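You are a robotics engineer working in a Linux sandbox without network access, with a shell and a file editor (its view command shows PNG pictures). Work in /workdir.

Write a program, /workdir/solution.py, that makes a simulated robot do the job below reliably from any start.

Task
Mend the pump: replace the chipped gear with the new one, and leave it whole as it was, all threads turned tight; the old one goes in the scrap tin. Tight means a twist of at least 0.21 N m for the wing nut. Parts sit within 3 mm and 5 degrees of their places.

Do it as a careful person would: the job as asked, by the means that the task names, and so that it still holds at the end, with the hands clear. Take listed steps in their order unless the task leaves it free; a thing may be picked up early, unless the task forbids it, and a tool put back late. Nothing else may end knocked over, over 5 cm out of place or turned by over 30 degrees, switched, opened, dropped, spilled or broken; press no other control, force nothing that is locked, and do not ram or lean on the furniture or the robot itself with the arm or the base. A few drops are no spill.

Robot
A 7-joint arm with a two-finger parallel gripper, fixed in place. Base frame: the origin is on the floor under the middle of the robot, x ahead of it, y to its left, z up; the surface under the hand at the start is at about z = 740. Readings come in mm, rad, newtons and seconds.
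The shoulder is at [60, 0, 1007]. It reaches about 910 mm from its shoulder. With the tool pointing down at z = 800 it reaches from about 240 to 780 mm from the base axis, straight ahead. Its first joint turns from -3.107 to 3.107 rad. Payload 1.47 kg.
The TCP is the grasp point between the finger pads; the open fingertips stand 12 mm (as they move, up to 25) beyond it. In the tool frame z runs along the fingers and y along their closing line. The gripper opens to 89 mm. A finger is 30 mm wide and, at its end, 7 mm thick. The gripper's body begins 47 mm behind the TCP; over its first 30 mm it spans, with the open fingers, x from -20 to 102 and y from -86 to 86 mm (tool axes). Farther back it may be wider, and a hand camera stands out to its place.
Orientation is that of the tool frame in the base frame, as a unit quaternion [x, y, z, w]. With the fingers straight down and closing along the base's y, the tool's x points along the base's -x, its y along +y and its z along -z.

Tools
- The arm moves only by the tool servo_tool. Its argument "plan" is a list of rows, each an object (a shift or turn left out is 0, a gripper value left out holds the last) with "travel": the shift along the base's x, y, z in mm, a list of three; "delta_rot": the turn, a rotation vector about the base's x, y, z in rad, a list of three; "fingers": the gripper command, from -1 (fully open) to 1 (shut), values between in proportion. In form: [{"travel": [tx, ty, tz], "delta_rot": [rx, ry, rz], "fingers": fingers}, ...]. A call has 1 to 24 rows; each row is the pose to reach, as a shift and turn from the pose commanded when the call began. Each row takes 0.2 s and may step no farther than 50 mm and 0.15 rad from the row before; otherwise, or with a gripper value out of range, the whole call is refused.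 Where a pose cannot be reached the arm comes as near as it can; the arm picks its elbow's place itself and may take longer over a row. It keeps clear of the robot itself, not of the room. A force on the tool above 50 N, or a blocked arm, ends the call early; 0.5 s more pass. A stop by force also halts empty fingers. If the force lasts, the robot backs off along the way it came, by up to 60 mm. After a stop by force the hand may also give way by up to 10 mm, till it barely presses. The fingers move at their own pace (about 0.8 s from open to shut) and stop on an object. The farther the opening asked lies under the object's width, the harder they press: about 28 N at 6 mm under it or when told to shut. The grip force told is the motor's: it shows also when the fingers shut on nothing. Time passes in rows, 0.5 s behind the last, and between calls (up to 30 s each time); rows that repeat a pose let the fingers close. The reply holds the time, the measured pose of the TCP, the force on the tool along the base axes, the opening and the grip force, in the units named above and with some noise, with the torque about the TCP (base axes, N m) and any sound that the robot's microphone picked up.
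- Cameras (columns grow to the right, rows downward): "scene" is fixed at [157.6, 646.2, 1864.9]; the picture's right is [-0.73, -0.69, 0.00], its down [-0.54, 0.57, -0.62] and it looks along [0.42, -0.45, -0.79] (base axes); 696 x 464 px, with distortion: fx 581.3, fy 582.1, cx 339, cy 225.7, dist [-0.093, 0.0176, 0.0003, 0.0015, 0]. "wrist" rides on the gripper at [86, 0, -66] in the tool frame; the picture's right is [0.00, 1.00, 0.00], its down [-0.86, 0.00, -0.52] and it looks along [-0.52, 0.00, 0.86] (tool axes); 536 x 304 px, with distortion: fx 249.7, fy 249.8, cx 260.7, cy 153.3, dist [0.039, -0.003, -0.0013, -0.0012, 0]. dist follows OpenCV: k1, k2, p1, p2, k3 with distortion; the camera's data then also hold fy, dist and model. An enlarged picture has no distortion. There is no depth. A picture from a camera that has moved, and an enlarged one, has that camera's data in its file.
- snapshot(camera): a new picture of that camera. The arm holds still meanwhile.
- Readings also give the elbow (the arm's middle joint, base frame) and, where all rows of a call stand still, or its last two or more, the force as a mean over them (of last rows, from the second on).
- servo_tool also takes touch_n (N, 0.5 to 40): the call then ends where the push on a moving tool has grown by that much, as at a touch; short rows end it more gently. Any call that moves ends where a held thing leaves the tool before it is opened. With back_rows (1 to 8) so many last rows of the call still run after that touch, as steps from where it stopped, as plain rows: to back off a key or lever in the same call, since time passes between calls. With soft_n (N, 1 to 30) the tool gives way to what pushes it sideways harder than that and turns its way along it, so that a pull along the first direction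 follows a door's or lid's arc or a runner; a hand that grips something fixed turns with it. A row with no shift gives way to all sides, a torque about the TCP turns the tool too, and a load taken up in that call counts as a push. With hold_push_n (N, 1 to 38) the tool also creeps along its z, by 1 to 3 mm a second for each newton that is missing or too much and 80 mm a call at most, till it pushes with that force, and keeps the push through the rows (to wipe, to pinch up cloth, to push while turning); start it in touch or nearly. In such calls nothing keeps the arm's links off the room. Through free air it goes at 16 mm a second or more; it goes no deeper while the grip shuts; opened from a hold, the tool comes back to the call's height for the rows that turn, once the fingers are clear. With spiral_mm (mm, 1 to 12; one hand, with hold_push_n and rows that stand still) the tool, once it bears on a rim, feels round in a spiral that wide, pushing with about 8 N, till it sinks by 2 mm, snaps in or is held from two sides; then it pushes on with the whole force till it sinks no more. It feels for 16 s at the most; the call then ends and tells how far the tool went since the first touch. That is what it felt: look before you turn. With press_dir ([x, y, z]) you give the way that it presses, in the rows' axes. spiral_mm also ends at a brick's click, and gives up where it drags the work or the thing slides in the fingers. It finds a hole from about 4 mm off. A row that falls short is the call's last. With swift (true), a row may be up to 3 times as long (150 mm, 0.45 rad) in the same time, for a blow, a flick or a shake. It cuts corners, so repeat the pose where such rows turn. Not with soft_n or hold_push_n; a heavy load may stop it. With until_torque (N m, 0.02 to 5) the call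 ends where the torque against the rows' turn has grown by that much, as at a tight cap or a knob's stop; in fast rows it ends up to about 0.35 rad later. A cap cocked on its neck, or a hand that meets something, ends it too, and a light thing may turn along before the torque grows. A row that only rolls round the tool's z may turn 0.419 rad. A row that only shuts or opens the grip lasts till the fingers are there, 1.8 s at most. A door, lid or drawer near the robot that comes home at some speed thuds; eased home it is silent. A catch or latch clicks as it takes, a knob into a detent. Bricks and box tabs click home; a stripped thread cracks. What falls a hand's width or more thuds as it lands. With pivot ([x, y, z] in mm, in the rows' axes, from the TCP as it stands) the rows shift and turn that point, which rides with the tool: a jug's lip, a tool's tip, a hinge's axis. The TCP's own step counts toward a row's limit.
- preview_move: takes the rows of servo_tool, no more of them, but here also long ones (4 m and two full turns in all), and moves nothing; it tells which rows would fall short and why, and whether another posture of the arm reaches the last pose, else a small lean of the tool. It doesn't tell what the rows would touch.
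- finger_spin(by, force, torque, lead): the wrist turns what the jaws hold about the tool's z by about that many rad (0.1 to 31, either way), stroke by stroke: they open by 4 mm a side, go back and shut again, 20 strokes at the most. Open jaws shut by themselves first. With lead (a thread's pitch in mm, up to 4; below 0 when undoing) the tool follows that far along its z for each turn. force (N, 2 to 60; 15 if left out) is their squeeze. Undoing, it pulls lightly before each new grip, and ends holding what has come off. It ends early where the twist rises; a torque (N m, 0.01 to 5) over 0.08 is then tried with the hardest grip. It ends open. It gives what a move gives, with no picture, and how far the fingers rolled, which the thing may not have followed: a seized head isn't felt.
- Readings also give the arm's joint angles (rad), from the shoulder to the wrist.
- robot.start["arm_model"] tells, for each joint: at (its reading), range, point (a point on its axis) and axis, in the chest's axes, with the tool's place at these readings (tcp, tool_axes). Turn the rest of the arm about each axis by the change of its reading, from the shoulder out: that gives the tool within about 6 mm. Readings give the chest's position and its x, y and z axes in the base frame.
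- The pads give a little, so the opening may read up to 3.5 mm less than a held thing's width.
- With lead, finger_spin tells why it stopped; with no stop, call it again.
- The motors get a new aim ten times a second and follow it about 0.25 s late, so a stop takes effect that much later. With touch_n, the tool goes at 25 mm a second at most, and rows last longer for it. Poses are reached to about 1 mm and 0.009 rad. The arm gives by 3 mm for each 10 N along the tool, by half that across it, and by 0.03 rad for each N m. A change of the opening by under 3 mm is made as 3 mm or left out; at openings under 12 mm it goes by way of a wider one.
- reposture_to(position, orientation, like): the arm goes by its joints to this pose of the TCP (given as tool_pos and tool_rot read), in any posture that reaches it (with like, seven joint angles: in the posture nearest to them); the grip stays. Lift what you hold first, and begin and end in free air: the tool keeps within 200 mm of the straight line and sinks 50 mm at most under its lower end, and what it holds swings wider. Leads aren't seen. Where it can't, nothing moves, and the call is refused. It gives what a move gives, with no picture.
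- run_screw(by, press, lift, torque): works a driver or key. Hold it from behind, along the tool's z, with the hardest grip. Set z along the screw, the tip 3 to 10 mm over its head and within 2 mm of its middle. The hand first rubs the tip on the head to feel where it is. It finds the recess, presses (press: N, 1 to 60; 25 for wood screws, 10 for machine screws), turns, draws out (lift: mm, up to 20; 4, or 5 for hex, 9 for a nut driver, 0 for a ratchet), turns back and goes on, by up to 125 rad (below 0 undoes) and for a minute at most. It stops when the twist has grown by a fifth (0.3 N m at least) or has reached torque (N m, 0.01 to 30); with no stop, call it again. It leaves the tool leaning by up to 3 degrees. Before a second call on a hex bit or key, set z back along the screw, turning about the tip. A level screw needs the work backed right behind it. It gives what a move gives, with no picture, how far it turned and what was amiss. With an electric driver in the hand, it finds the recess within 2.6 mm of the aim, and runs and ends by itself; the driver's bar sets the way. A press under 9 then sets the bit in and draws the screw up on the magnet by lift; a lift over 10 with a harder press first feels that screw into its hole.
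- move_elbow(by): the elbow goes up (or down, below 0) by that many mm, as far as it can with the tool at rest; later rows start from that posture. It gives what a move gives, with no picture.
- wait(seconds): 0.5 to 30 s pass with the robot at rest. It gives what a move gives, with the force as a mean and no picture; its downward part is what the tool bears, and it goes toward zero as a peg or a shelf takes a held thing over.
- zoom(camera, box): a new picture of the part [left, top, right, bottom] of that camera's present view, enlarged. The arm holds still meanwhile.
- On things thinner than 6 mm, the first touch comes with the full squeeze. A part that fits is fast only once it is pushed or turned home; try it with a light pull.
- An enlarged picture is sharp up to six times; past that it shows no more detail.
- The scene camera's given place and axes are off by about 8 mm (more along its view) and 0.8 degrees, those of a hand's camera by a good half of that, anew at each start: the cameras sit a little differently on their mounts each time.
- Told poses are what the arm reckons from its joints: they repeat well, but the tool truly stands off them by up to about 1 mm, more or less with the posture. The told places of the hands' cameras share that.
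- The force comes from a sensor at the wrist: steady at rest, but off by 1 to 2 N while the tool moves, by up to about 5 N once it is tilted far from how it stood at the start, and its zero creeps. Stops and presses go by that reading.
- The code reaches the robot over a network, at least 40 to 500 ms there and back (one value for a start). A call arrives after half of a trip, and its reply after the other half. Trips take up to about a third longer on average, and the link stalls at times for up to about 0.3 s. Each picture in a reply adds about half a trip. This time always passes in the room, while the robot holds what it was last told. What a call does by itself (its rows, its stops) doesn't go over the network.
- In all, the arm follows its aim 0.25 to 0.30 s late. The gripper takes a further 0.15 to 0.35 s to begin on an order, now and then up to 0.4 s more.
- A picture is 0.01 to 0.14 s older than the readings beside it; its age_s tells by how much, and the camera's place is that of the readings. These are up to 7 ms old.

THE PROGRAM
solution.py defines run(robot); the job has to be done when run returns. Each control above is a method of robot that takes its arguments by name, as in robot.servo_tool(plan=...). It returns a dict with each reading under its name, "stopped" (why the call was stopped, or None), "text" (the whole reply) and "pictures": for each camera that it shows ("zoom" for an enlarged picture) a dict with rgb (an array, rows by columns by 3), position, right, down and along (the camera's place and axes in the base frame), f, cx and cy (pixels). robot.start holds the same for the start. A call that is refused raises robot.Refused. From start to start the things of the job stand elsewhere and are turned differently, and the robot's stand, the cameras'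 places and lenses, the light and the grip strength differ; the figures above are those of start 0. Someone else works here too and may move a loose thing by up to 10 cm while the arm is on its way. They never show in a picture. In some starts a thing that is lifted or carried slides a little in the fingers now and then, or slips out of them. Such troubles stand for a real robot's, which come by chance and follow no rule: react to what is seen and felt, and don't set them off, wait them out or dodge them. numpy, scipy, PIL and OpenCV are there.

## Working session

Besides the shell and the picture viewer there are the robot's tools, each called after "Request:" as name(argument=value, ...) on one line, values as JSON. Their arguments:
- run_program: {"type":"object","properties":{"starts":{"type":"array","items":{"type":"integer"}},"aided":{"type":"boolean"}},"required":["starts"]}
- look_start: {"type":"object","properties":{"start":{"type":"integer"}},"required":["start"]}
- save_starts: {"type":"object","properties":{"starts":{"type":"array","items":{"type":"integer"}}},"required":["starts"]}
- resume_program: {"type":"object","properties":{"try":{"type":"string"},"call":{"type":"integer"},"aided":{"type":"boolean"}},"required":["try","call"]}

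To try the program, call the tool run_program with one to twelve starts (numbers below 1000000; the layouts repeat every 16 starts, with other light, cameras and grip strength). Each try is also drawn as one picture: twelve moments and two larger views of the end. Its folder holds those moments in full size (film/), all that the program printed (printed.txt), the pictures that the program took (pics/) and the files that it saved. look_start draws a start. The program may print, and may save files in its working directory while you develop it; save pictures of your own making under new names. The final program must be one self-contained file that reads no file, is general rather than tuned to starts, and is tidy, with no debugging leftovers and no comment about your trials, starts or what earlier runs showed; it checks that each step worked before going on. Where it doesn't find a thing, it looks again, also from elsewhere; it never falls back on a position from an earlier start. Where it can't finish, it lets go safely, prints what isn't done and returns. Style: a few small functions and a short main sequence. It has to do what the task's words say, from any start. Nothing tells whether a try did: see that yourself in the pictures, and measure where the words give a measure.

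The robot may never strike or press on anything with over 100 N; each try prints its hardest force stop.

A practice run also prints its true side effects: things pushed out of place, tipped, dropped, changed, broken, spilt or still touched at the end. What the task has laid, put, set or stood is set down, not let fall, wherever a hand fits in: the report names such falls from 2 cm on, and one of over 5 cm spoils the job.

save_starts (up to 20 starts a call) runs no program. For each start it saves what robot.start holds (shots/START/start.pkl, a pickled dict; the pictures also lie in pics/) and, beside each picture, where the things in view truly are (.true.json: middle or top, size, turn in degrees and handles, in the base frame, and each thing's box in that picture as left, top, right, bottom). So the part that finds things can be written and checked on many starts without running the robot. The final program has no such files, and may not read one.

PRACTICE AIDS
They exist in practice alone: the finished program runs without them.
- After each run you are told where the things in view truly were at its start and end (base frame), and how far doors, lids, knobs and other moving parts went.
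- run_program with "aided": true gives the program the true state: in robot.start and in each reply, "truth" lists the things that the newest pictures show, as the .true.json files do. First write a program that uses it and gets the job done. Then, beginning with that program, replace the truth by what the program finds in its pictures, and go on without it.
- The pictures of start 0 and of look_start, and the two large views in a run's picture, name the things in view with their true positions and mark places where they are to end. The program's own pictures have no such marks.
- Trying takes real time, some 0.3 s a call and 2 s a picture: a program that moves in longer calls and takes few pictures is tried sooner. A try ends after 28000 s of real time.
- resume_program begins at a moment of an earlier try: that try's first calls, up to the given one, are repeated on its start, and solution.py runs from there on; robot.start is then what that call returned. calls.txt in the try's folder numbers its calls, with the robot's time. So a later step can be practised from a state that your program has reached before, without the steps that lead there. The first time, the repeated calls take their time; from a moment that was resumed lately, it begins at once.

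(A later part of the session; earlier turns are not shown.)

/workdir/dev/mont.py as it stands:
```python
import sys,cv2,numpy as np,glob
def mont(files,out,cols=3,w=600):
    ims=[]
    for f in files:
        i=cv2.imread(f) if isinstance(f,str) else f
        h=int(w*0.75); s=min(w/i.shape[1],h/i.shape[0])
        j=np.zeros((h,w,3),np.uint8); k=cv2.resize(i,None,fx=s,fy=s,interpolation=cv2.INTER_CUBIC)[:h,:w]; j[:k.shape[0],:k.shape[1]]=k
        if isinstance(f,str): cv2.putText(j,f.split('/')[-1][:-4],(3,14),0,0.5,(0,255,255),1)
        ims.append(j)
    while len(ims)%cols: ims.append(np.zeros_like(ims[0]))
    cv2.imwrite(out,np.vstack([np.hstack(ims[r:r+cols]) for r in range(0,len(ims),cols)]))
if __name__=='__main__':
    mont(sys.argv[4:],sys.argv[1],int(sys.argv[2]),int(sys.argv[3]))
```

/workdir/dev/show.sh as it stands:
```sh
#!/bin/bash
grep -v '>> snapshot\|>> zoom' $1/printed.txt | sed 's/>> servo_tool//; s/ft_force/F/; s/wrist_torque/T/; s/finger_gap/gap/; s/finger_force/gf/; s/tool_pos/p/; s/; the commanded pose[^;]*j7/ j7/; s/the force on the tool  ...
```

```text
truly, at the start (base frame, mm): new gear middle [584.0, -37.0, 774.0], turned 54.0 degrees; pump cover middle [685.0, 230.0, 804.0], turned -90.0 degrees; belt pulley middle [685.0, 248.0, 828.0], turned -90.0 degrees; wing nut middle [685.0, 282.0, 813.0], turned -90.0 degrees; wing nut middle [685.0, 178.0, 813.0], turned -90.0 degrees; yellow shaft cap middle [685.0, 248.0, 851.0], turned -90.0 degrees; tin top [790.0, -20.0, 756.0], turned -90.0 degrees
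truly, at the end (base frame, mm): drive gear middle [685.0, 248.0, 809.0], turned -90.0 degrees; new gear middle [584.0, -37.0, 774.0], turned 54.0 degrees; pump cover middle [685.0, 230.0, 804.0], turned -90.0 degrees; belt pulley middle [614.0, 400.0, 766.0], turned -90.0 degrees; wing nut middle [685.0, 282.0, 813.0], turned -90.0 degrees; tin top [790.0, -20.0, 756.0], turned -90.0 degrees; scrap tin middle [790.0, -20.0, 767.0], turned -90.0 degrees; pump body middle [685.0, 230.0, 784.0], turned -90.0 degrees; pump parts board middle [725.0, 230.0, 751.0], turned -90.0 degrees
ger_force: 0.0 yaw -21
>> servo_tool {} | clock: 64.3; tool_pos: [584.4, -37.2, 870.3]; ft_force: [0.0, 0.3, -0.1]; wrist_torque: [-0.05, 0.0, 0.02]; finger_gap: 88.3; finger_force: 0.0 yaw -21
>> servo_tool {} | clock: 66.5; tool_pos: [583.4, -37.5, 870.4]; ft_force: [0.4, 0.1, -0.4]; wrist_torque: [-0.03, 0.06, 0.02]; finger_gap: 88.3; finger_force: 0.1 yaw -112
>> servo_tool {} | clock: 68.7; tool_pos: [583.6, -37.5, 859.7]; ft_force: [0.1, 0.3, -0.1]; wrist_torque: [-0.05, 0.01, 0.01]; finger_gap: 25.9; finger_force: 0.0 yaw -111
>> servo_tool {} | clock: 70.6; tool_pos: [584.1, -36.8, 806.8]; ft_force: [0.0, 0.4, 0.0]; wrist_torque: [-0.06, 0.0, 0.01]; finger_gap: 25.9; finger_force: 0.0 yaw -111
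>> servo_tool {} | clock: 72.0; tool_pos: [584.1, -36.7, 807.0]; ft_force: [-0.1, 0.3, 0.1]; mean force: [0.01, 0.29, 0.02]; wrist_torque: [-0.03, 0.0, 0.0]; finger_gap: 9.9; finger_force: 28.3 yaw -111
      T new gear (584.0, -37.0, 866.0) 54.0 0
>> servo_tool {} | clock: 75.4; tool_pos: [583.7, -37.2, 899.7]; ft_force: [0.2, 0.3, -1.6]; wrist_torque: [-0.05, 0.02, 0.0]; finger_gap: 9.9; finger_force: 27.9 yaw -111
      T new gear (605.0, 229.0, 867.0) 54.0 0
>> servo_tool {} | clock: 77.7; tool_pos: [604.9, 229.3, 900.0]; ft_force: [0.4, -0.1, -1.5]; wrist_torque: [0.0, 0.05, -0.01]; finger_gap: 9.9; finger_force: 27.4 yaw -111
      T new gear (605.0, 230.0, 866.0) 54.0 0
>> servo_tool {} | clock: 80.7; tool_pos: [584.1, -37.4, 899.6]; ft_force: [0.1, 0.4, -1.4]; wrist_torque: [-0.06, 0.0, 0.0]; finger_gap: 9.9; finger_force: 28.1 yaw -111
      T new gear (583.0, -38.0, 782.0) 54.0 0
>> servo_tool {} | clock: 82.1; tool_pos: [583.5, -37.6, 815.8]; ft_force: [0.0, 0.4, -1.5]; wrist_torque: [-0.06, 0.01, 0.01]; finger_gap: 9.9; finger_force: 27.9 yaw -111
>> servo_tool {'touch_n': 2} | clock: 84.3; tool_pos: [584.2, -37.1, 807.2]; ft_force: [0.1, 0.3, 0.1]; wrist_torque: [-0.03, 0.01, -0.01]; finger_gap: 9.9; finger_force: 28.0; stopped in row 7: the force on the tool changed by as much as was asked; the commanded pose now lies on the row's line, as far along as the tool got yaw -111
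>> servo_tool {} | clock: 86.0; tool_pos: [584.2, -37.1, 807.2]; ft_force: [0.0, 0.2, 0.0]; mean force: [0.1, 0.25, -0.04]; wrist_torque: [-0.02, 0.01, 0.0]; finger_gap: 40.3; finger_force: 0.0 yaw -111
>> servo_tool {} | clock: 87.3; tool_pos: [583.5, -37.3, 879.9]; ft_force: [-0.1, 0.5, 0.2]; wrist_torque: [-0.06, -0.02, -0.01]; finger_gap: 40.3; finger_force: 0.1 yaw -111

start 39: the program ran to its end; ended at 65 s after 48 calls; force stops 0; side effects: none; picture: runs/012_start39/film.png
truly, at the start (base frame, mm): new gear middle [547.0, 6.0, 761.0], turned 9.0 degrees; pump cover middle [685.0, 230.0, 804.0], turned -90.0 degrees; belt pulley middle [685.0, 248.0, 828.0], turned -90.0 degrees; wing nut middle [685.0, 282.0, 813.0], turned -90.0 degrees; wing nut middle [685.0, 178.0, 813.0], turned -90.0 degrees; yellow shaft cap middle [685.0, 248.0, 851.0], turned -90.0 degrees; tin top [790.0, -20.0, 756.0], turned -90.0 degrees
truly, at the end (base frame, mm): drive gear middle [685.0, 248.0, 809.0], turned -90.0 degrees; new gear middle [547.0, 6.0, 761.0], turned 9.0 degrees; pump cover middle [685.0, 230.0, 804.0], turned -90.0 degrees; belt pulley middle [615.0, 400.0, 766.0], turned -90.0 degrees; wing nut middle [685.0, 282.0, 813.0], turned -90.0 degrees; wing nut middle [685.0, 178.0, 813.0], turned -90.0 degrees; yellow shaft cap middle [520.0, 360.0, 748.0], turned -90.0 degrees; tin top [790.0, -20.0, 756.0], turned -90.0 degrees; scrap tin middle [790.0, -20.0, 767.0], turned -90.0 degrees; pump body middle [685.0, 230.0, 784.0], turned -90.0 degrees; pump parts board middle [725.0, 230.0, 751.0], turned -90.0 degrees
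8.2, 847.7]; ft_force: [0.0, 0.1, 0.2]; mean force: [-0.04, -0.08, 0.09]; wrist_torque: [0.0, -0.04, 0.0]; finger_gap: 56.0; finger_force: 27.8 yaw -90
      T drive gear (685.0, 248.0, 809.0) -90.0 0
      T belt pulley (685.0, 247.0, 875.0) -90.0 0
>> servo_tool {} | clock: 43.6; tool_pos: [685.2, 247.5, 895.3]; ft_force: [0.0, 0.1, -2.4]; wrist_torque: [-0.02, -0.01, 0.01]; finger_gap: 56.0; finger_force: 27.5 yaw -90
      T belt pulley (615.0, 400.0, 875.0) -90.0 0
>> servo_tool {} | clock: 45.5; tool_pos: [614.8, 400.2, 894.8]; ft_force: [-0.2, -0.1, -2.6]; wrist_torque: [0.03, -0.04, 0.0]; finger_gap: 56.0; finger_force: 27.9 yaw -90
      T belt pulley (615.0, 399.0, 775.0) -90.0 0
>> servo_tool {} | clock: 47.6; tool_pos: [614.9, 399.7, 794.5]; ft_force: [-0.2, -0.1, -2.8]; wrist_torque: [0.01, -0.04, 0.0]; finger_gap: 56.0; finger_force: 27.8 yaw -90
      T belt pulley (615.0, 400.0, 766.0) -90.0 0
>> servo_tool {'touch_n': 2} | clock: 50.1; tool_pos: [615.2, 399.9, 785.8]; ft_force: [-0.5, -0.6, -1.5]; wrist_torque: [0.07, -0.08, 0.01]; finger_gap: 56.0; finger_force: 27.8; stopped in row 7: the force on the tool changed by as much as was asked; the commanded pose now lies on the row's line, as far along as the tool got yaw -90
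>> servo_tool {} | clock: 52.5; tool_pos: [615.2, 400.0, 784.8]; ft_force: [0.0, 0.4, 0.0]; mean force: [-0.4, -0.14, -0.26]; wrist_torque: [-0.05, -0.01, 0.01]; finger_gap: 88.4; finger_force: 0.0 yaw -90
>> servo_tool {} | clock: 53.7; tool_pos: [614.8, 399.8, 839.5]; ft_force: [-0.2, -0.6, -0.5]; wrist_torque: [0.08, -0.05, 0.01]; finger_gap: 88.4; finger_force: 0.1 yaw -90
>> servo_tool {} | clock: 55.3; tool_pos: [614.8, 400.0, 894.0]; ft_force: [0.1, 0.2, -0.4]; wrist_torque: [-0.03, 0.0, -0.01]; finger_gap: 88.4; finger_force: 0.1 yaw -90
>> servo_tool {} | clock: 58.3; tool_pos: [684.5, 230.3, 893.9]; ft_force: [-0.5, 0.2, -0.4]; wrist_torque: [-0.02, -0.1, 0.0]; finger_gap: 88.4; finger_force: 0.0 yaw -6
== gear
>> servo_tool {} | clock: 61.0; tool_pos: [546.1, 5.6, 894.2]; ft_force: [-0.3, 0.0, 0.0]; wrist_torque: [0.0, -0.06, 0.01]; finger_gap: 88.4; finger_force: 0.2 yaw -16
>> servo_tool {} | clock: 62.2; tool_pos: [546.3, 6.5, 867.8]; ft_force: [0.1, 0.4, -0.3]; wrist_torque: [-0.04, 0.0, 0.01]; finger_gap: 88.4; finger_force: 0.0 yaw -17
>> servo_tool {} | clock: 64.3; tool_pos: [546.4, 6.3, 869.1]; ft_force: [0.4, 0.3, -0.3]; wrist_torque: [-0.03, 0.04, 0.01]; finger_gap: 88.4; finger_force: 0.0 yaw -107

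start 40: the program ran to its end; ended at 71 s after 60 calls; force stops 0; side effects: none; picture: runs/012_start40/film.png
truly, at the start (base frame, mm): new gear middle [539.0, 5.0, 774.0], turned 38.0 degrees; pump cover middle [635.0, 280.0, 804.0], turned -90.0 degrees; belt pulley middle [635.0, 298.0, 828.0], turned -90.0 degrees; wing nut middle [635.0, 332.0, 813.0], turned -90.0 degrees; wing nut middle [635.0, 228.0, 813.0], turned -90.0 degrees; yellow shaft cap middle [635.0, 298.0, 851.0], turned -90.0 degrees; tin top [740.0, 30.0, 756.0], turned -90.0 degrees; pump body middle [635.0, 280.0, 784.0], turned -90.0 degrees; pump parts board middle [675.0, 280.0, 751.0], turned -90.0 degrees
truly, at the end (base frame, mm): drive gear middle [635.0, 298.0, 809.0], turned -90.0 degrees; new gear middle [539.0, 5.0, 774.0], turned 38.0 degrees; pump cover middle [635.0, 280.0, 804.0], turned -90.0 degrees; belt pulley middle [565.0, 451.0, 766.0], turned -90.0 degrees; wing nut middle [635.0, 332.0, 813.0], turned -90.0 degrees; wing nut middle [635.0, 228.0, 813.0], turned -90.0 degrees; tin top [740.0, 30.0, 756.0], turned -90.0 degrees; scrap tin middle [740.0, 30.0, 767.0], turned -90.0 degrees; pump body middle [635.0, 280.0, 784.0], turned -90.0 degrees; pump parts board middle [675.0, 280.0, 751.0], turned -90.0 degrees
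 [538.5, 4.5, 868.5]; ft_force: [0.0, -0.4, -0.1]; wrist_torque: [0.06, 0.01, 0.0]; finger_gap: 88.4; finger_force: 0.1 yaw -17
>> servo_tool {} | clock: 53.3; tool_pos: [538.3, 4.1, 868.9]; ft_force: [0.0, -0.4, 0.3]; wrist_torque: [0.05, 0.0, 0.01]; finger_gap: 88.4; finger_force: 0.1 yaw -107
>> servo_tool {} | clock: 54.8; tool_pos: [537.8, 4.5, 858.5]; ft_force: [0.3, 0.0, 0.1]; wrist_torque: [-0.01, 0.05, 0.0]; finger_gap: 32.9; finger_force: 2.8 yaw -107
>> servo_tool {} | clock: 56.5; tool_pos: [538.3, 4.8, 805.7]; ft_force: [0.2, -0.1, -0.2]; wrist_torque: [0.01, 0.03, 0.01]; finger_gap: 25.5; finger_force: 0.0 yaw -107
      T new gear (539.0, 5.0, 774.0) 38.0 1
>> servo_tool {} | clock: 57.9; tool_pos: [538.4, 4.7, 805.8]; ft_force: [0.2, -0.3, 0.4]; mean force: [0.06, -0.17, 0.12]; wrist_torque: [0.03, -0.01, 0.01]; finger_gap: 10.0; finger_force: 27.5 yaw -107
      T new gear (539.0, 5.0, 867.0) 38.0 0
>> servo_tool {} | clock: 60.6; tool_pos: [537.9, 4.8, 898.7]; ft_force: [0.2, 0.0, -1.1]; wrist_torque: [0.01, 0.03, 0.01]; finger_gap: 10.0; finger_force: 27.7 yaw -107
      T new gear (555.0, 280.0, 866.0) 38.0 0
>> servo_tool {} | clock: 62.6; tool_pos: [555.1, 279.0, 898.4]; ft_force: [0.3, -0.4, -1.7]; wrist_torque: [0.02, 0.03, 0.0]; finger_gap: 10.0; finger_force: 27.6 yaw -107
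      T new gear (555.0, 281.0, 866.0) 38.0 0
      T new gear (538.0, 6.0, 866.0) 38.0 0
>> servo_tool {} | clock: 64.8; tool_pos: [538.1, 4.8, 898.5]; ft_force: [-0.2, 0.0, -2.0]; wrist_torque: [0.0, -0.02, 0.0]; finger_gap: 10.0; finger_force: 28.0 yaw -107
      T new gear (539.0, 4.0, 782.0) 38.0 0
>> servo_tool {} | clock: 66.0; tool_pos: [538.6, 3.5, 814.4]; ft_force: [0.3, -0.1, -1.2]; wrist_torque: [0.0, 0.05, 0.0]; finger_gap: 10.0; finger_force: 27.8 yaw -107
>> servo_tool {'touch_n': 2} | clock: 68.0; tool_pos: [538.7, 4.7, 806.0]; ft_force: [0.2, 0.1, 0.3]; wrist_torque: [-0.02, -0.01, 0.01]; finger_gap: 10.0; finger_force: 27.9; stopped in row 7: the force on the tool changed by as much as was asked; the commanded pose now lies on the row's line, as far along as the tool got yaw -107
>> servo_tool {} | clock: 69.4; tool_pos: [538.7, 4.7, 805.9]; ft_force: [0.1, 0.0, 0.0]; mean force: [0.12, 0.14, 0.12]; wrist_torque: [0.0, 0.01, 0.01]; finger_gap: 40.3; finger_force: 0.1 yaw -107
>> servo_tool {} | clock: 70.4; tool_pos: [538.7, 4.7, 879.5]; ft_force: [0.4, 0.1, 0.1]; wrist_torque: [-0.02, 0.07, -0.01]; finger_gap: 40.3; finger_force: 0.0 yaw -107

start 43: the program ran to its end; ended at 105 s after 60 calls; force stops 0; side effects: none; picture: runs/012_start43/film.png
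truly, at the start (base frame, mm): new gear middle [516.0, 150.0, 774.0], turned -112.0 degrees; pump cover middle [585.0, 280.0, 804.0], turned -90.0 degrees; belt pulley middle [585.0, 298.0, 828.0], turned -90.0 degrees; wing nut middle [585.0, 332.0, 813.0], turned -90.0 degrees; wing nut middle [585.0, 228.0, 813.0], turned -90.0 degrees; yellow shaft cap middle [585.0, 298.0, 851.0], turned -90.0 degrees; tin top [575.0, -1.0, 756.0], turned -1.0 degrees; scrap tin middle [575.0, -1.0, 767.0], turned -1.0 degrees
truly, at the end (base frame, mm): drive gear middle [585.0, 298.0, 809.0], turned -90.0 degrees; new gear middle [516.0, 150.0, 774.0], turned -114.0 degrees; pump cover middle [585.0, 280.0, 804.0], turned -90.0 degrees; belt pulley middle [515.0, 451.0, 766.0], turned -90.0 degrees; wing nut middle [585.0, 332.0, 813.0], turned -90.0 degrees; wing nut middle [585.0, 228.0, 813.0], turned -90.0 degrees; yellow shaft cap middle [420.0, 410.0, 748.0], turned -90.0 degrees; pump body middle [585.0, 280.0, 784.0], turned -90.0 degrees; scrap tin middle [575.0, -1.0, 767.0], turned -1.0 degrees; pump parts board middle [625.0, 280.0, 751.0], turned -90.0 degrees; gear pump leaflet middle [898.0, 274.0, 873.0], turned -89.0 degrees
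 tool_pos: [516.2, 150.0, 870.6]; ft_force: [0.0, 0.3, 0.2]; wrist_torque: [-0.04, -0.01, 0.0]; finger_gap: 88.9; finger_force: 0.2 yaw 1
>> servo_tool {} | clock: 80.5; tool_pos: [516.5, 149.5, 870.3]; ft_force: [-0.5, 0.2, -0.1]; wrist_torque: [-0.03, -0.08, 0.0]; finger_gap: 88.9; finger_force: 0.0 yaw -89
>> servo_tool {} | clock: 83.3; tool_pos: [516.0, 149.8, 860.0]; ft_force: [-0.1, 0.1, 0.0]; wrist_torque: [-0.01, -0.01, 0.0]; finger_gap: 25.5; finger_force: 0.0 yaw -89
>> servo_tool {} | clock: 85.4; tool_pos: [516.2, 149.9, 807.4]; ft_force: [0.0, 0.1, 0.2]; wrist_torque: [0.0, 0.0, 0.0]; finger_gap: 25.5; finger_force: 0.0 yaw -89
>> servo_tool {} | clock: 87.2; tool_pos: [516.1, 149.8, 807.5]; ft_force: [-0.1, 0.0, 0.1]; mean force: [-0.14, 0.0, 0.21]; wrist_torque: [0.01, -0.02, 0.0]; finger_gap: 9.9; finger_force: 27.8 yaw -89
      T new gear (516.0, 150.0, 867.0) -112.0 0
>> servo_tool {} | clock: 91.2; tool_pos: [515.7, 149.9, 900.5]; ft_force: [-0.4, 0.2, -1.4]; wrist_torque: [-0.04, -0.05, 0.0]; finger_gap: 9.9; finger_force: 28.1 yaw -89
      T new gear (505.0, 280.0, 866.0) -114.0 0
>> servo_tool {} | clock: 93.9; tool_pos: [505.4, 279.6, 900.6]; ft_force: [-0.5, 0.0, -1.3]; wrist_torque: [0.0, -0.07, -0.01]; finger_gap: 9.9; finger_force: 27.6 yaw -89
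      T new gear (515.0, 150.0, 866.0) -114.0 0
>> servo_tool {} | clock: 96.5; tool_pos: [515.3, 149.7, 900.5]; ft_force: [-0.3, 0.5, -1.6]; wrist_torque: [-0.06, -0.05, 0.0]; finger_gap: 9.9; finger_force: 27.6 yaw -89
      T new gear (516.0, 150.0, 782.0) -114.0 0
>> servo_tool {} | clock: 98.3; tool_pos: [516.1, 149.3, 816.2]; ft_force: [-0.3, 0.0, -1.6]; wrist_torque: [0.01, -0.03, 0.0]; finger_gap: 9.9; finger_force: 27.6 yaw -89
      T new gear (516.0, 150.0, 774.0) -114.0 0
>> servo_tool {'touch_n': 2} | clock: 100.6; tool_pos: [515.9, 149.7, 808.0]; ft_force: [-0.2, 0.3, 0.0]; wrist_torque: [-0.04, -0.03, 0.0]; finger_gap: 9.9; finger_force: 27.9; stopped in row 6: the force on the tool changed by as much as was asked; the commanded pose now lies on the row's line, as far along as the tool got yaw -89
>> servo_tool {} | clock: 102.6; tool_pos: [515.9, 149.7, 808.0]; ft_force: [-0.3, 0.1, -0.2]; mean force: [-0.21, 0.12, -0.01]; wrist_torque: [-0.01, -0.04, 0.0]; finger_gap: 40.0; finger_force: 0.0 yaw -89
>> servo_tool {} | clock: 104.1; tool_pos: [515.3, 149.9, 879.9]; ft_force: [-0.1, 0.6, 0.1]; wrist_torque: [-0.07, -0.02, 0.0]; finger_gap: 40.0; finger_force: 0.0 yaw -89

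start 44: the program ran to its end; ended at 73 s after 60 calls; force stops 0; side effects: none; picture: runs/012_start44/film.png
truly, at the start (base frame, mm): new gear middle [590.0, 76.0, 774.0], turned -158.0 degrees; pump cover middle [635.0, 330.0, 804.0], turned -90.0 degrees; belt pulley middle [635.0, 348.0, 828.0], turned -90.0 degrees; wing nut middle [635.0, 382.0, 813.0], turned -90.0 degrees; wing nut middle [635.0, 278.0, 813.0], turned -90.0 degrees; yellow shaft cap middle [635.0, 348.0, 851.0], turned -90.0 degrees; tin top [740.0, 80.0, 756.0], turned -90.0 degrees; pump body middle [635.0, 330.0, 784.0], turned -90.0 degrees; pump parts board middle [675.0, 330.0, 751.0], turned -90.0 degrees; scrap tin middle [740.0, 80.0, 767.0], turned -90.0 degrees
truly, at the end (base frame, mm): drive gear middle [635.0, 348.0, 809.0], turned -90.0 degrees; new gear middle [590.0, 76.0, 774.0], turned -158.0 degrees; pump cover middle [635.0, 330.0, 804.0], turned -90.0 degrees; belt pulley middle [565.0, 500.0, 766.0], turned -90.0 degrees; wing nut middle [635.0, 382.0, 813.0], turned -90.0 degrees; wing nut middle [635.0, 278.0, 813.0], turned -90.0 degrees; tin top [740.0, 80.0, 756.0], turned -90.0 degrees; scrap tin middle [740.0, 80.0, 767.0], turned -90.0 degrees; pump body middle [635.0, 330.0, 784.0], turned -90.0 degrees; pump parts board middle [675.0, 330.0, 751.0], turned -90.0 degrees; gear pump leaflet middle [945.0, 330.0, 873.0], turned -90.0 degrees
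| clock: 54.3; tool_pos: [590.3, 75.7, 870.1]; ft_force: [-0.2, 0.1, -0.1]; wrist_torque: [-0.03, -0.03, 0.02]; finger_gap: 88.5; finger_force: 0.0 yaw -9
>> servo_tool {} | clock: 55.9; tool_pos: [589.6, 75.8, 869.9]; ft_force: [-0.4, 0.0, -0.2]; wrist_torque: [0.0, -0.06, 0.0]; finger_gap: 88.5; finger_force: 0.1 yaw -99
>> servo_tool {} | clock: 57.5; tool_pos: [590.0, 75.6, 860.0]; ft_force: [-0.1, 0.0, 0.0]; wrist_torque: [0.0, -0.01, 0.0]; finger_gap: 25.7; finger_force: 0.0 yaw -99
>> servo_tool {} | clock: 59.1; tool_pos: [589.6, 76.3, 807.0]; ft_force: [0.0, -0.1, 0.1]; wrist_torque: [0.01, 0.0, 0.01]; finger_gap: 25.7; finger_force: 0.1 yaw -99
      T new gear (590.0, 76.0, 774.0) -158.0 1
>> servo_tool {} | clock: 60.5; tool_pos: [589.6, 76.4, 807.0]; ft_force: [0.4, 0.0, 0.1]; mean force: [0.13, -0.05, 0.07]; wrist_torque: [0.0, -0.02, 0.0]; finger_gap: 10.1; finger_force: 27.9 yaw -99
      T new gear (590.0, 76.0, 867.0) -158.0 0
>> servo_tool {} | clock: 63.3; tool_pos: [590.3, 76.0, 900.3]; ft_force: [-0.1, 0.0, -1.6]; wrist_torque: [0.0, -0.03, 0.0]; finger_gap: 10.1; finger_force: 27.6 yaw -99
      T new gear (555.0, 330.0, 867.0) -158.0 1
>> servo_tool {} | clock: 65.3; tool_pos: [555.0, 330.3, 900.4]; ft_force: [-0.3, 0.0, -1.1]; wrist_torque: [0.0, -0.06, -0.01]; finger_gap: 10.1; finger_force: 27.7 yaw -99
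      T new gear (589.0, 76.0, 866.0) -158.0 1
>> servo_tool {} | clock: 67.5; tool_pos: [589.2, 76.4, 899.3]; ft_force: [-0.3, 0.3, -1.8]; wrist_torque: [-0.04, -0.03, 0.01]; finger_gap: 10.1; finger_force: 28.0 yaw -99
      T new gear (590.0, 76.0, 783.0) -158.0 1
>> servo_tool {} | clock: 68.8; tool_pos: [589.5, 76.1, 816.1]; ft_force: [-0.1, 0.0, -1.2]; wrist_torque: [-0.02, -0.01, 0.01]; finger_gap: 10.1; finger_force: 27.8 yaw -99
>> servo_tool {'touch_n': 2} | clock: 70.6; tool_pos: [590.1, 76.0, 806.9]; ft_force: [0.2, 0.0, -0.1]; wrist_torque: [-0.03, -0.04, 0.0]; finger_gap: 10.1; finger_force: 27.6; stopped in row 6: the force on the tool changed by as much as was asked; the commanded pose now lies on the row's line, as far along as the tool got yaw -99
>> servo_tool {} | clock: 72.1; tool_pos: [590.1, 76.0, 806.9]; ft_force: [-0.1, 0.2, 0.2]; mean force: [0.01, 0.14, 0.11]; wrist_torque: [-0.03, -0.02, 0.0]; finger_gap: 40.6; finger_force: 0.0 yaw -99
>> servo_tool {} | clock: 73.1; tool_pos: [589.0, 76.5, 880.0]; ft_force: [-0.1, 0.1, 0.0]; wrist_torque: [0.0, -0.01, 0.0]; finger_gap: 40.6; finger_force: 0.1 yaw -99

start 45: the program ran to its end; ended at 97 s after 61 calls; force stops 0; side effects: none; picture: runs/012_start45/film.png
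truly, at the start (base frame, mm): new gear middle [658.0, -43.0, 774.0], turned -100.0 degrees; pump cover middle [735.0, 130.0, 804.0], turned -90.0 degrees; belt pulley middle [735.0, 148.0, 828.0], turned -90.0 degrees; wing nut middle [735.0, 182.0, 813.0], turned -90.0 degrees; wing nut middle [735.0, 78.0, 813.0], turned -90.0 degrees; yellow shaft cap middle [735.0, 148.0, 851.0], turned -90.0 degrees; tin top [840.0, -120.0, 756.0], turned -90.0 degrees
truly, at the end (base frame, mm): drive gear middle [735.0, 148.0, 809.0], turned -90.0 degrees; new gear middle [658.0, -43.0, 774.0], turned -100.0 degrees; pump cover middle [735.0, 130.0, 804.0], turned -90.0 degrees; belt pulley middle [664.0, 301.0, 766.0], turned -90.0 degrees; wing nut middle [735.0, 182.0, 813.0], turned -90.0 degrees; wing nut middle [735.0, 78.0, 813.0], turned -90.0 degrees; tin top [840.0, -120.0, 756.0], turned -90.0 degrees; pump body middle [735.0, 130.0, 784.0], turned -90.0 degrees; scrap tin middle [840.0, -120.0, 767.0], turned -90.0 degrees; pump parts board middle [775.0, 130.0, 751.0], turned -90.0 degrees; gear pump leaflet middle [1049.0, 65.0, 873.0], turned -90.0 degrees
, 870.3]; ft_force: [-0.3, -0.2, -0.1]; wrist_torque: [0.03, -0.04, 0.0]; finger_gap: 88.5; finger_force: 0.1 yaw -21
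>> servo_tool {} | clock: 75.1; tool_pos: [658.6, -43.6, 870.1]; ft_force: [0.2, 0.2, -0.6]; wrist_torque: [-0.02, 0.03, 0.01]; finger_gap: 88.5; finger_force: 0.0 yaw -111
>> servo_tool {} | clock: 77.3; tool_pos: [658.2, -43.2, 860.3]; ft_force: [-0.2, 0.1, -0.1]; wrist_torque: [0.0, -0.03, 0.0]; finger_gap: 26.0; finger_force: 0.1 yaw -111
>> servo_tool {} | clock: 79.1; tool_pos: [658.6, -42.8, 807.4]; ft_force: [-0.2, 0.2, 0.0]; wrist_torque: [-0.01, -0.03, 0.01]; finger_gap: 26.0; finger_force: 0.1 yaw -111
      T new gear (658.0, -43.0, 774.0) -100.0 1
>> servo_tool {} | clock: 80.7; tool_pos: [658.5, -42.9, 807.2]; ft_force: [0.0, 0.2, -0.1]; mean force: [-0.14, 0.16, 0.03]; wrist_torque: [-0.01, -0.01, 0.01]; finger_gap: 9.5; finger_force: 27.9 yaw -111
      T new gear (658.0, -43.0, 867.0) -100.0 1
>> servo_tool {} | clock: 84.0; tool_pos: [658.4, -43.4, 900.3]; ft_force: [-0.1, 0.3, -1.7]; wrist_torque: [-0.04, 0.0, -0.01]; finger_gap: 9.5; finger_force: 27.9 yaw -111
      T new gear (655.0, 130.0, 867.0) -100.0 0
>> servo_tool {} | clock: 85.8; tool_pos: [655.4, 130.2, 900.5]; ft_force: [-0.5, 0.4, -1.1]; wrist_torque: [-0.05, -0.07, -0.01]; finger_gap: 9.5; finger_force: 28.2 yaw -111
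      T new gear (659.0, -43.0, 866.0) -100.0 0
>> servo_tool {} | clock: 88.9; tool_pos: [659.0, -42.7, 899.1]; ft_force: [-0.2, -0.1, -1.5]; wrist_torque: [0.03, -0.02, 0.0]; finger_gap: 9.5; finger_force: 28.1 yaw -111
      T new gear (658.0, -43.0, 783.0) -100.0 0
>> servo_tool {} | clock: 91.1; tool_pos: [658.8, -43.0, 816.5]; ft_force: [-0.2, 0.1, -1.6]; wrist_torque: [-0.01, -0.03, -0.01]; finger_gap: 9.5; finger_force: 27.8 yaw -111
>> servo_tool {'touch_n': 2} | clock: 93.2; tool_pos: [658.6, -43.5, 807.2]; ft_force: [-0.5, -0.1, -0.1]; wrist_torque: [-0.05, -0.05, 0.0]; finger_gap: 9.5; finger_force: 28.4; stopped in row 6: the force on the tool changed by as much as was asked; the commanded pose now lies on the row's line, as far along as the tool got yaw -111
>> servo_tool {} | clock: 94.9; tool_pos: [658.6, -43.4, 807.2]; ft_force: [-0.2, 0.4, 0.2]; mean force: [-0.3, 0.09, -0.02]; wrist_torque: [-0.04, -0.02, 0.0]; finger_gap: 40.3; finger_force: 0.0 yaw -111
>> servo_tool {} | clock: 96.1; tool_pos: [657.4, -42.9, 880.4]; ft_force: [-0.4, 0.5, 0.0]; wrist_torque: [-0.04, -0.04, 0.0]; finger_gap: 40.3; finger_force: 0.0 yaw -111

start 46: the program ran to its end; ended at 55 s after 48 calls; force stops 0; side effects: none; picture: runs/012_start46/film.png
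truly, at the start (base frame, mm): new gear middle [452.0, -38.0, 761.0], turned 100.0 degrees; pump cover middle [585.0, 130.0, 804.0], turned -90.0 degrees; belt pulley middle [585.0, 148.0, 828.0], turned -90.0 degrees; wing nut middle [585.0, 182.0, 813.0], turned -90.0 degrees; wing nut middle [585.0, 78.0, 813.0], turned -90.0 degrees; yellow shaft cap middle [585.0, 148.0, 851.0], turned -90.0 degrees; tin top [690.0, -120.0, 756.0], turned -90.0 degrees; pump body middle [585.0, 130.0, 784.0], turned -90.0 degrees
truly, at the end (base frame, mm): new gear middle [452.0, -38.0, 761.0], turned 100.0 degrees; belt pulley middle [515.0, 300.0, 766.0], turned -90.0 degrees; yellow shaft cap middle [420.0, 261.0, 748.0], turned -90.0 degrees; tin top [690.0, -120.0, 756.0], turned -90.0 degrees; pump body middle [585.0, 130.0, 784.0], turned -90.0 degrees; pump parts board middle [625.0, 130.0, 751.0], turned -90.0 degrees; scrap tin middle [690.0, -120.0, 767.0], turned -90.0 degrees
e: [0.2, -0.07, 0.05]; wrist_torque: [0.03, 0.0, 0.0]; finger_gap: 56.0; finger_force: 27.9 yaw -90
      T drive gear (585.0, 148.0, 809.0) -90.0 0
      T belt pulley (584.0, 148.0, 875.0) -90.0 0
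>> servo_tool {} | clock: 38.4; tool_pos: [584.3, 148.2, 895.1]; ft_force: [0.1, -0.3, -2.3]; wrist_torque: [0.06, 0.02, -0.02]; finger_gap: 56.0; finger_force: 28.1 yaw -90
      T belt pulley (515.0, 299.0, 875.0) -90.0 0
>> servo_tool {} | clock: 40.1; tool_pos: [515.0, 299.6, 894.9]; ft_force: [0.2, -0.5, -2.6]; wrist_torque: [0.07, 0.04, -0.01]; finger_gap: 56.0; finger_force: 27.2 yaw -90
      T belt pulley (516.0, 299.0, 774.0) -90.0 0
>> servo_tool {} | clock: 41.4; tool_pos: [515.8, 299.9, 793.9]; ft_force: [0.3, 0.3, -2.1]; wrist_torque: [-0.02, 0.04, -0.01]; finger_gap: 56.0; finger_force: 27.9 yaw -90
      T belt pulley (515.0, 299.0, 774.0) -90.0 0
      T belt pulley (515.0, 300.0, 766.0) -90.0 0
>> servo_tool {'touch_n': 2} | clock: 43.5; tool_pos: [514.8, 300.5, 785.5]; ft_force: [0.2, -0.2, -2.1]; wrist_torque: [0.03, 0.03, 0.0]; finger_gap: 56.0; finger_force: 27.6; stopped in row 6: the force on the tool changed by as much as was asked; the commanded pose now lies on the row's line, as far along as the tool got yaw -90
>> servo_tool {} | clock: 44.7; tool_pos: [514.9, 300.6, 785.6]; ft_force: [0.3, 0.1, 0.0]; mean force: [0.12, -0.05, -0.42]; wrist_torque: [0.0, 0.05, -0.01]; finger_gap: 88.5; finger_force: 0.0 yaw -90
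>> servo_tool {} | clock: 45.8; tool_pos: [514.9, 299.1, 840.7]; ft_force: [-0.1, 0.1, -0.2]; wrist_torque: [-0.01, 0.0, 0.0]; finger_gap: 88.5; finger_force: 0.0 yaw -90
>> servo_tool {} | clock: 47.1; tool_pos: [514.7, 299.7, 894.4]; ft_force: [0.3, 0.1, -0.4]; wrist_torque: [-0.02, 0.07, 0.0]; finger_gap: 88.5; finger_force: 0.0 yaw -90
>> servo_tool {} | clock: 50.0; tool_pos: [585.3, 129.7, 895.2]; ft_force: [0.2, -0.1, -0.1]; wrist_torque: [0.02, 0.04, -0.01]; finger_gap: 88.5; finger_force: 0.0 yaw -6
== gear
>> servo_tool {} | clock: 52.2; tool_pos: [452.1, -37.8, 895.1]; ft_force: [0.4, -0.3, 0.2]; wrist_torque: [0.06, 0.05, -0.03]; finger_gap: 88.5; finger_force: 0.0 yaw -23
>> servo_tool {} | clock: 53.3; tool_pos: [451.6, -38.7, 869.5]; ft_force: [-0.2, -0.5, 0.1]; wrist_torque: [0.09, -0.01, 0.0]; finger_gap: 88.5; finger_force: 0.1 yaw -23
>> servo_tool {} | clock: 55.0; tool_pos: [451.9, -38.5, 869.7]; ft_force: [-0.1, -0.1, 0.1]; wrist_torque: [0.03, -0.01, -0.01]; finger_gap: 88.5; finger_force: 0.0 yaw -113

start 47: the program ran to its end; ended at 72 s after 48 calls; force stops 0; side effects: none; picture: runs/012_start47/film.png
truly, at the start (base frame, mm): new gear middle [531.0, 35.0, 773.0], turned -4.0 degrees; pump cover middle [585.0, 280.0, 804.0], turned -90.0 degrees; belt pulley middle [585.0, 298.0, 828.0], turned -90.0 degrees; wing nut middle [585.0, 332.0, 813.0], turned -90.0 degrees; wing nut middle [585.0, 228.0, 813.0], turned -90.0 degrees; yellow shaft cap middle [585.0, 298.0, 851.0], turned -90.0 degrees; tin top [690.0, 30.0, 756.0], turned -90.0 degrees
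truly, at the end (base frame, mm): drive gear middle [585.0, 298.0, 809.0], turned -90.0 degrees; new gear middle [531.0, 35.0, 773.0], turned -4.0 degrees; pump cover middle [585.0, 280.0, 804.0], turned -90.0 degrees; belt pulley middle [516.0, 450.0, 766.0], turned -90.0 degrees; wing nut middle [585.0, 332.0, 813.0], turned -90.0 degrees; wing nut middle [585.0, 228.0, 813.0], turned -90.0 degrees; yellow shaft cap middle [420.0, 411.0, 748.0], turned -90.0 degrees; tin top [690.0, 30.0, 756.0], turned -90.0 degrees; scrap tin middle [690.0, 30.0, 767.0], turned -90.0 degrees; pump body middle [585.0, 280.0, 784.0], turned -90.0 degrees; pump parts board middle [625.0, 280.0, 751.0], turned -90.0 degrees; gear pump leaflet middle [895.0, 280.0, 873.0], turned -90.0 degrees
585.0, 298.0, 847.2]; ft_force: [-0.9, 0.6, 0.1]; mean force: [-0.04, 0.18, 0.11]; wrist_torque: [0.04, 0.08, 0.0]; finger_gap: 56.1; finger_force: 27.9 yaw -90
      T drive gear (585.0, 298.0, 809.0) -90.0 0
      T belt pulley (586.0, 298.0, 876.0) -90.0 0
>> servo_tool {} | clock: 50.7; tool_pos: [585.6, 297.8, 894.7]; ft_force: [0.3, -0.1, -2.5]; wrist_torque: [0.01, 0.04, 0.01]; finger_gap: 56.1; finger_force: 28.3 yaw -90
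      T belt pulley (517.0, 448.0, 876.0) -90.0 0
>> servo_tool {} | clock: 53.2; tool_pos: [516.1, 448.6, 894.8]; ft_force: [0.1, -0.2, -2.4]; wrist_torque: [0.04, 0.03, 0.0]; finger_gap: 56.1; finger_force: 27.5 yaw -90
      T belt pulley (515.0, 450.0, 774.0) -90.0 0
>> servo_tool {} | clock: 55.4; tool_pos: [514.9, 449.8, 793.5]; ft_force: [0.0, -0.3, -2.2]; wrist_torque: [0.06, 0.02, -0.01]; finger_gap: 56.1; finger_force: 27.7 yaw -90
      T belt pulley (516.0, 450.0, 766.0) -90.0 0
>> servo_tool {'touch_n': 2} | clock: 57.9; tool_pos: [515.2, 449.8, 785.0]; ft_force: [0.0, -0.4, -1.9]; wrist_torque: [0.03, 0.03, 0.0]; finger_gap: 56.1; finger_force: 27.8; stopped in row 7: the force on the tool changed by as much as was asked; the commanded pose now lies on the row's line, as far along as the tool got yaw -90
>> servo_tool {} | clock: 59.4; tool_pos: [515.2, 449.9, 785.1]; ft_force: [0.1, -0.4, -0.1]; mean force: [0.05, -0.4, -0.53]; wrist_torque: [0.06, 0.04, 0.01]; finger_gap: 88.4; finger_force: 0.0 yaw -90
>> servo_tool {} | clock: 60.6; tool_pos: [515.1, 449.6, 840.1]; ft_force: [-0.1, -0.1, -0.5]; wrist_torque: [0.01, -0.01, 0.0]; finger_gap: 88.4; finger_force: 0.0 yaw -90
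>> servo_tool {} | clock: 62.1; tool_pos: [515.5, 449.8, 894.2]; ft_force: [0.0, -0.3, -0.5]; wrist_torque: [0.05, 0.0, 0.01]; finger_gap: 88.4; finger_force: 0.1 yaw -90
>> servo_tool {} | clock: 65.0; tool_pos: [585.3, 280.6, 895.5]; ft_force: [-0.2, 0.0, 0.2]; wrist_torque: [0.01, -0.02, 0.0]; finger_gap: 88.4; finger_force: 0.0 yaw -6
== gear
>> servo_tool {} | clock: 67.7; tool_pos: [530.8, 35.4, 895.6]; ft_force: [0.2, -0.4, 0.0]; wrist_torque: [0.05, 0.04, 0.0]; finger_gap: 88.4; finger_force: 0.0 yaw -13
>> servo_tool {} | clock: 69.1; tool_pos: [531.6, 34.8, 870.2]; ft_force: [0.1, -0.2, 0.2]; wrist_torque: [0.03, 0.02, 0.01]; finger_gap: 88.4; finger_force: 0.0 yaw -13
>> servo_tool {} | clock: 71.0; tool_pos: [531.2, 35.0, 870.0]; ft_force: [0.1, -0.1, -0.2]; wrist_torque: [0.02, 0.02, 0.0]; finger_gap: 88.4; finger_force: 0.1 yaw -103

start 48: the program ran to its end; ended at 79 s after 60 calls; force stops 0; side effects: none; picture: runs/012_start48/film.png
truly, at the start (base frame, mm): new gear middle [545.0, -81.0, 774.0], turned -129.0 degrees; pump cover middle [585.0, 180.0, 804.0], turned -90.0 degrees; belt pulley middle [585.0, 198.0, 828.0], turned -90.0 degrees; wing nut middle [585.0, 232.0, 813.0], turned -90.0 degrees; wing nut middle [585.0, 128.0, 813.0], turned -90.0 degrees; yellow shaft cap middle [585.0, 198.0, 851.0], turned -90.0 degrees; tin top [690.0, -70.0, 756.0], turned -90.0 degrees; pump body middle [585.0, 180.0, 784.0], turned -90.0 degrees; pump parts board middle [625.0, 180.0, 751.0], turned -90.0 degrees
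truly, at the end (base frame, mm): drive gear middle [585.0, 198.0, 809.0], turned -90.0 degrees; new gear middle [545.0, -81.0, 774.0], turned -129.0 degrees; pump cover middle [585.0, 180.0, 804.0], turned -90.0 degrees; belt pulley middle [515.0, 350.0, 766.0], turned -90.0 degrees; wing nut middle [585.0, 232.0, 813.0], turned -90.0 degrees; wing nut middle [585.0, 128.0, 813.0], turned -90.0 degrees; yellow shaft cap middle [420.0, 311.0, 748.0], turned -90.0 degrees; tin top [690.0, -70.0, 756.0], turned -90.0 degrees; scrap tin middle [690.0, -70.0, 767.0], turned -90.0 degrees; pump body middle [585.0, 180.0, 784.0], turned -90.0 degrees; pump parts board middle [625.0, 180.0, 751.0], turned -90.0 degrees; gear pump leaflet middle [893.0, 167.0, 873.0], turned -90.0 degrees
 869.3]; ft_force: [-0.4, -0.4, -0.4]; wrist_torque: [0.07, -0.05, 0.0]; finger_gap: 88.6; finger_force: 0.0 yaw -27
>> servo_tool {} | clock: 59.5; tool_pos: [545.2, -81.5, 870.3]; ft_force: [-0.3, 0.0, 0.1]; wrist_torque: [0.0, -0.06, 0.01]; finger_gap: 88.6; finger_force: 0.1 yaw -117
>> servo_tool {} | clock: 61.4; tool_pos: [545.3, -81.5, 859.8]; ft_force: [-0.3, -0.3, 0.0]; wrist_torque: [0.05, -0.06, 0.0]; finger_gap: 25.6; finger_force: 0.0 yaw -117
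>> servo_tool {} | clock: 63.3; tool_pos: [545.9, -80.7, 807.3]; ft_force: [-0.1, 0.0, -0.4]; wrist_torque: [0.0, -0.03, 0.01]; finger_gap: 25.6; finger_force: 0.0 yaw -117
>> servo_tool {} | clock: 64.8; tool_pos: [545.9, -80.7, 807.3]; ft_force: [-0.3, -0.2, -0.4]; mean force: [-0.11, -0.12, -0.24]; wrist_torque: [0.02, -0.05, 0.01]; finger_gap: 10.1; finger_force: 28.2 yaw -117
      T new gear (545.0, -81.0, 867.0) -129.0 0
>> servo_tool {} | clock: 67.9; tool_pos: [545.7, -81.1, 899.8]; ft_force: [-0.5, 0.1, -1.9]; wrist_torque: [-0.01, -0.06, 0.01]; finger_gap: 10.1; finger_force: 27.5 yaw -117
      T new gear (505.0, 180.0, 866.0) -129.0 0
>> servo_tool {} | clock: 70.0; tool_pos: [505.5, 180.7, 899.7]; ft_force: [-0.3, -0.3, -1.3]; wrist_torque: [0.06, -0.05, 0.01]; finger_gap: 10.1; finger_force: 28.0 yaw -117
      T new gear (505.0, 181.0, 866.0) -129.0 0
      T new gear (545.0, -81.0, 866.0) -129.0 0
>> servo_tool {} | clock: 72.5; tool_pos: [545.1, -80.4, 899.4]; ft_force: [0.2, 0.2, -1.7]; wrist_torque: [-0.02, 0.02, -0.01]; finger_gap: 10.1; finger_force: 27.8 yaw -117
      T new gear (545.0, -81.0, 782.0) -129.0 0
>> servo_tool {} | clock: 74.0; tool_pos: [545.1, -80.9, 815.1]; ft_force: [-0.1, 0.0, -1.5]; wrist_torque: [0.0, -0.01, 0.01]; finger_gap: 10.1; finger_force: 28.2 yaw -117
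>> servo_tool {'touch_n': 2} | clock: 76.0; tool_pos: [545.6, -80.7, 807.1]; ft_force: [-0.1, 0.0, -0.1]; wrist_torque: [0.01, -0.01, 0.01]; finger_gap: 10.1; finger_force: 28.2; stopped in row 7: the force on the tool changed by as much as was asked; the commanded pose now lies on the row's line, as far along as the tool got yaw -117
>> servo_tool {} | clock: 77.6; tool_pos: [545.6, -80.7, 807.1]; ft_force: [0.1, 0.0, 0.1]; mean force: [0.1, -0.14, 0.04]; wrist_torque: [0.01, 0.02, 0.02]; finger_gap: 40.3; finger_force: 0.1 yaw -117
>> servo_tool {} | clock: 78.7; tool_pos: [545.0, -81.0, 880.1]; ft_force: [0.2, 0.3, -0.1]; wrist_torque: [-0.03, 0.02, 0.02]; finger_gap: 40.3; finger_force: 0.2 yaw -117
```

```bash
cd /workdir; ls runs/012_start34; ls -l --time-style=full-iso runs/012_*/printed.txt | awk '{print $7,$9}'; dev/show.sh runs/012_start34 260 | sed -n '/== pick belt/,/== gear/p' | sed 's/T: \[[^]]*\]; //'; grep -l "left the tool\|thud" runs/012*/printed.txt
```

```text
calls.txt
d01_over.pkl
d02_cal.pkl
d03_cal.pkl
d04_cal.pkl
d05_cal.pkl
d06_grip.pkl
d07_held.pkl
d08_parked.pkl
d09_grip.pkl
d10_held.pkl
d11_parked.pkl
d12_bare.pkl
d13_gearwide.pkl
d14_gear.pkl
d15_gear.pkl
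d16_grip.pkl
d17_held.pkl
d18_end.pkl
film
film.png
pics
printed.txt
solution.py
05:33:10.687694228 runs/012_start33/printed.txt
05:33:43.335736500 runs/012_start34/printed.txt
05:33:22.358569896 runs/012_start36/printed.txt
05:34:03.988945012 runs/012_start38/printed.txt
05:33:10.759542760 runs/012_start39/printed.txt
05:33:55.329941029 runs/012_start40/printed.txt
05:33:54.781356377 runs/012_start43/printed.txt
05:33:59.022211160 runs/012_start44/printed.txt
05:33:50.071795788 runs/012_start45/printed.txt
05:33:04.103954049 runs/012_start46/printed.txt
05:33:30.007774627 runs/012_start47/printed.txt
05:34:01.138004583 runs/012_start48/printed.txt
== pick belt pulley
 {} | 37.0; p: [585.0, 298.7, 894.8]; F: [0.6, -0.1, -0.6]; gap: 72.0; gf: 0.1 yaw -90
 {} | 39.6; p: [585.4, 298.1, 847.8]; F: [0.0, -0.1, -0.2]; gap: 72.0; gf: 0.0 yaw -90
 {} | 41.5; p: [585.6, 298.0, 848.0]; F: [-0.1, 0.1, -0.3]; mean force: [-0.01, -0.01, -0.27]; gap: 56.0; gf: 27.5 yaw -90
      T drive gear (585.0, 298.0, 809.0) -90.0 0
 {} | 43.7; p: [585.3, 298.0, 874.6]; F: [0.5, -0.1, -0.7]; gap: 33.3; gf: 2.4; stopped in row 6: the held thing left the tool; the commanded pose is now the measured one yaw -90
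      T drive gear (585.0, 297.0, 809.0) -90.0 0
      T belt pulley (585.0, 297.0, 828.0) -90.0 0
 {} | 44.7; p: [586.3, 296.4, 876.6]; F: [0.0, -0.9, 0.4]; gap: 0.0; gf: 16.0; stopped in row 1: the held thing left the tool; the commanded pose is now the measured one yaw -90
      T drive gear (586.0, 297.0, 809.0) -90.0 0
      T belt pulley (586.0, 297.0, 828.0) -91.0 1
 {} | 46.2; p: [572.7, 333.6, 866.1]; F: [-0.3, 0.3, 2.2]; gap: 0.0; gf: 22.0; stops so far: 1, the hardest at 50 N; stopped in row 3: the force on the tool passed its limit at 50 N (the readings are from after the stop); the commanded
      T belt pulley (585.0, 298.0, 828.0) -92.0 1
 {'touch_n': 2} | 48.0; p: [572.7, 334.0, 866.3]; F: [-0.5, -0.5, 2.2]; gap: 0.0; gf: 22.1; stops so far: 1, the hardest at 50 N; stopped in row 3: touch; the commanded pose now lies on the row's line, as far along as the tool got yaw 
      T belt pulley (586.0, 297.0, 828.0) -118.0 0
 {} | 50.2; p: [572.5, 333.1, 864.7]; F: [0.2, -0.1, -0.6]; mean force: [-0.07, 0.06, 0.76]; gap: 89.0; gf: 0.1; stops so far: 1, the hardest at 50 N yaw -90
 {} | 52.6; p: [515.1, 448.3, 839.5]; F: [0.6, -0.1, -0.2]; gap: 89.0; gf: 0.1; stops so far: 1, the hardest at 50 N yaw -90
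 {} | 55.0; p: [514.7, 449.3, 892.6]; F: [0.1, -0.3, -0.5]; gap: 89.0; gf: 0.1; stops so far: 1, the hardest at 50 N yaw -90
 {} | 58.0; p: [584.0, 279.6, 892.9]; F: [0.2, 0.0, -0.3]; gap: 89.0; gf: 0.1; stops so far: 1, the hardest at 50 N yaw -5
== gear
runs/012_start34/printed.txt
```

```bash
cd /workdir; cat > dev/data.py <<'EOF'
import pickle,glob,numpy as np,cv2,sys
sys.path.insert(0,'/workdir/dev')
from mont import mont
def load(pat): return [dict(pickle.load(open(f,'rb')),file=f) for f in sorted(glob.glob('/workdir/runs/'+pat))]
def bgr(d): return d['pic']['rgb'][...,::-1].copy()
def grid(ims,out,cols,scale=1):
    ims=[cv2.resize(i,None,fx=scale,fy=scale,interpolation=cv2.INTER_CUBIC if scale>1 else cv2.INTER_AREA) for i in ims]
    h=max(i.shape[0] for i in ims); w=max(i.shape[1] for i in ims)
    ims=[np.pad(i,((0,h-i.shape[0]),(0,w-i.shape[1]),(0,0))) for i in ims]
    while len(ims)%cols: ims.append(np.zeros_like(ims[0]))
    cv2.imwrite(out,np.vstack([np.hstack(ims[r:r+cols]) for r in range(0,len(ims),cols)]))
EOF
python3 -c "
from dev.data import *
grid([bgr(d) for d in load('012_start48/*.pkl')],'dev/m1.png',4,0.9)"
```

```text
(no output)
```

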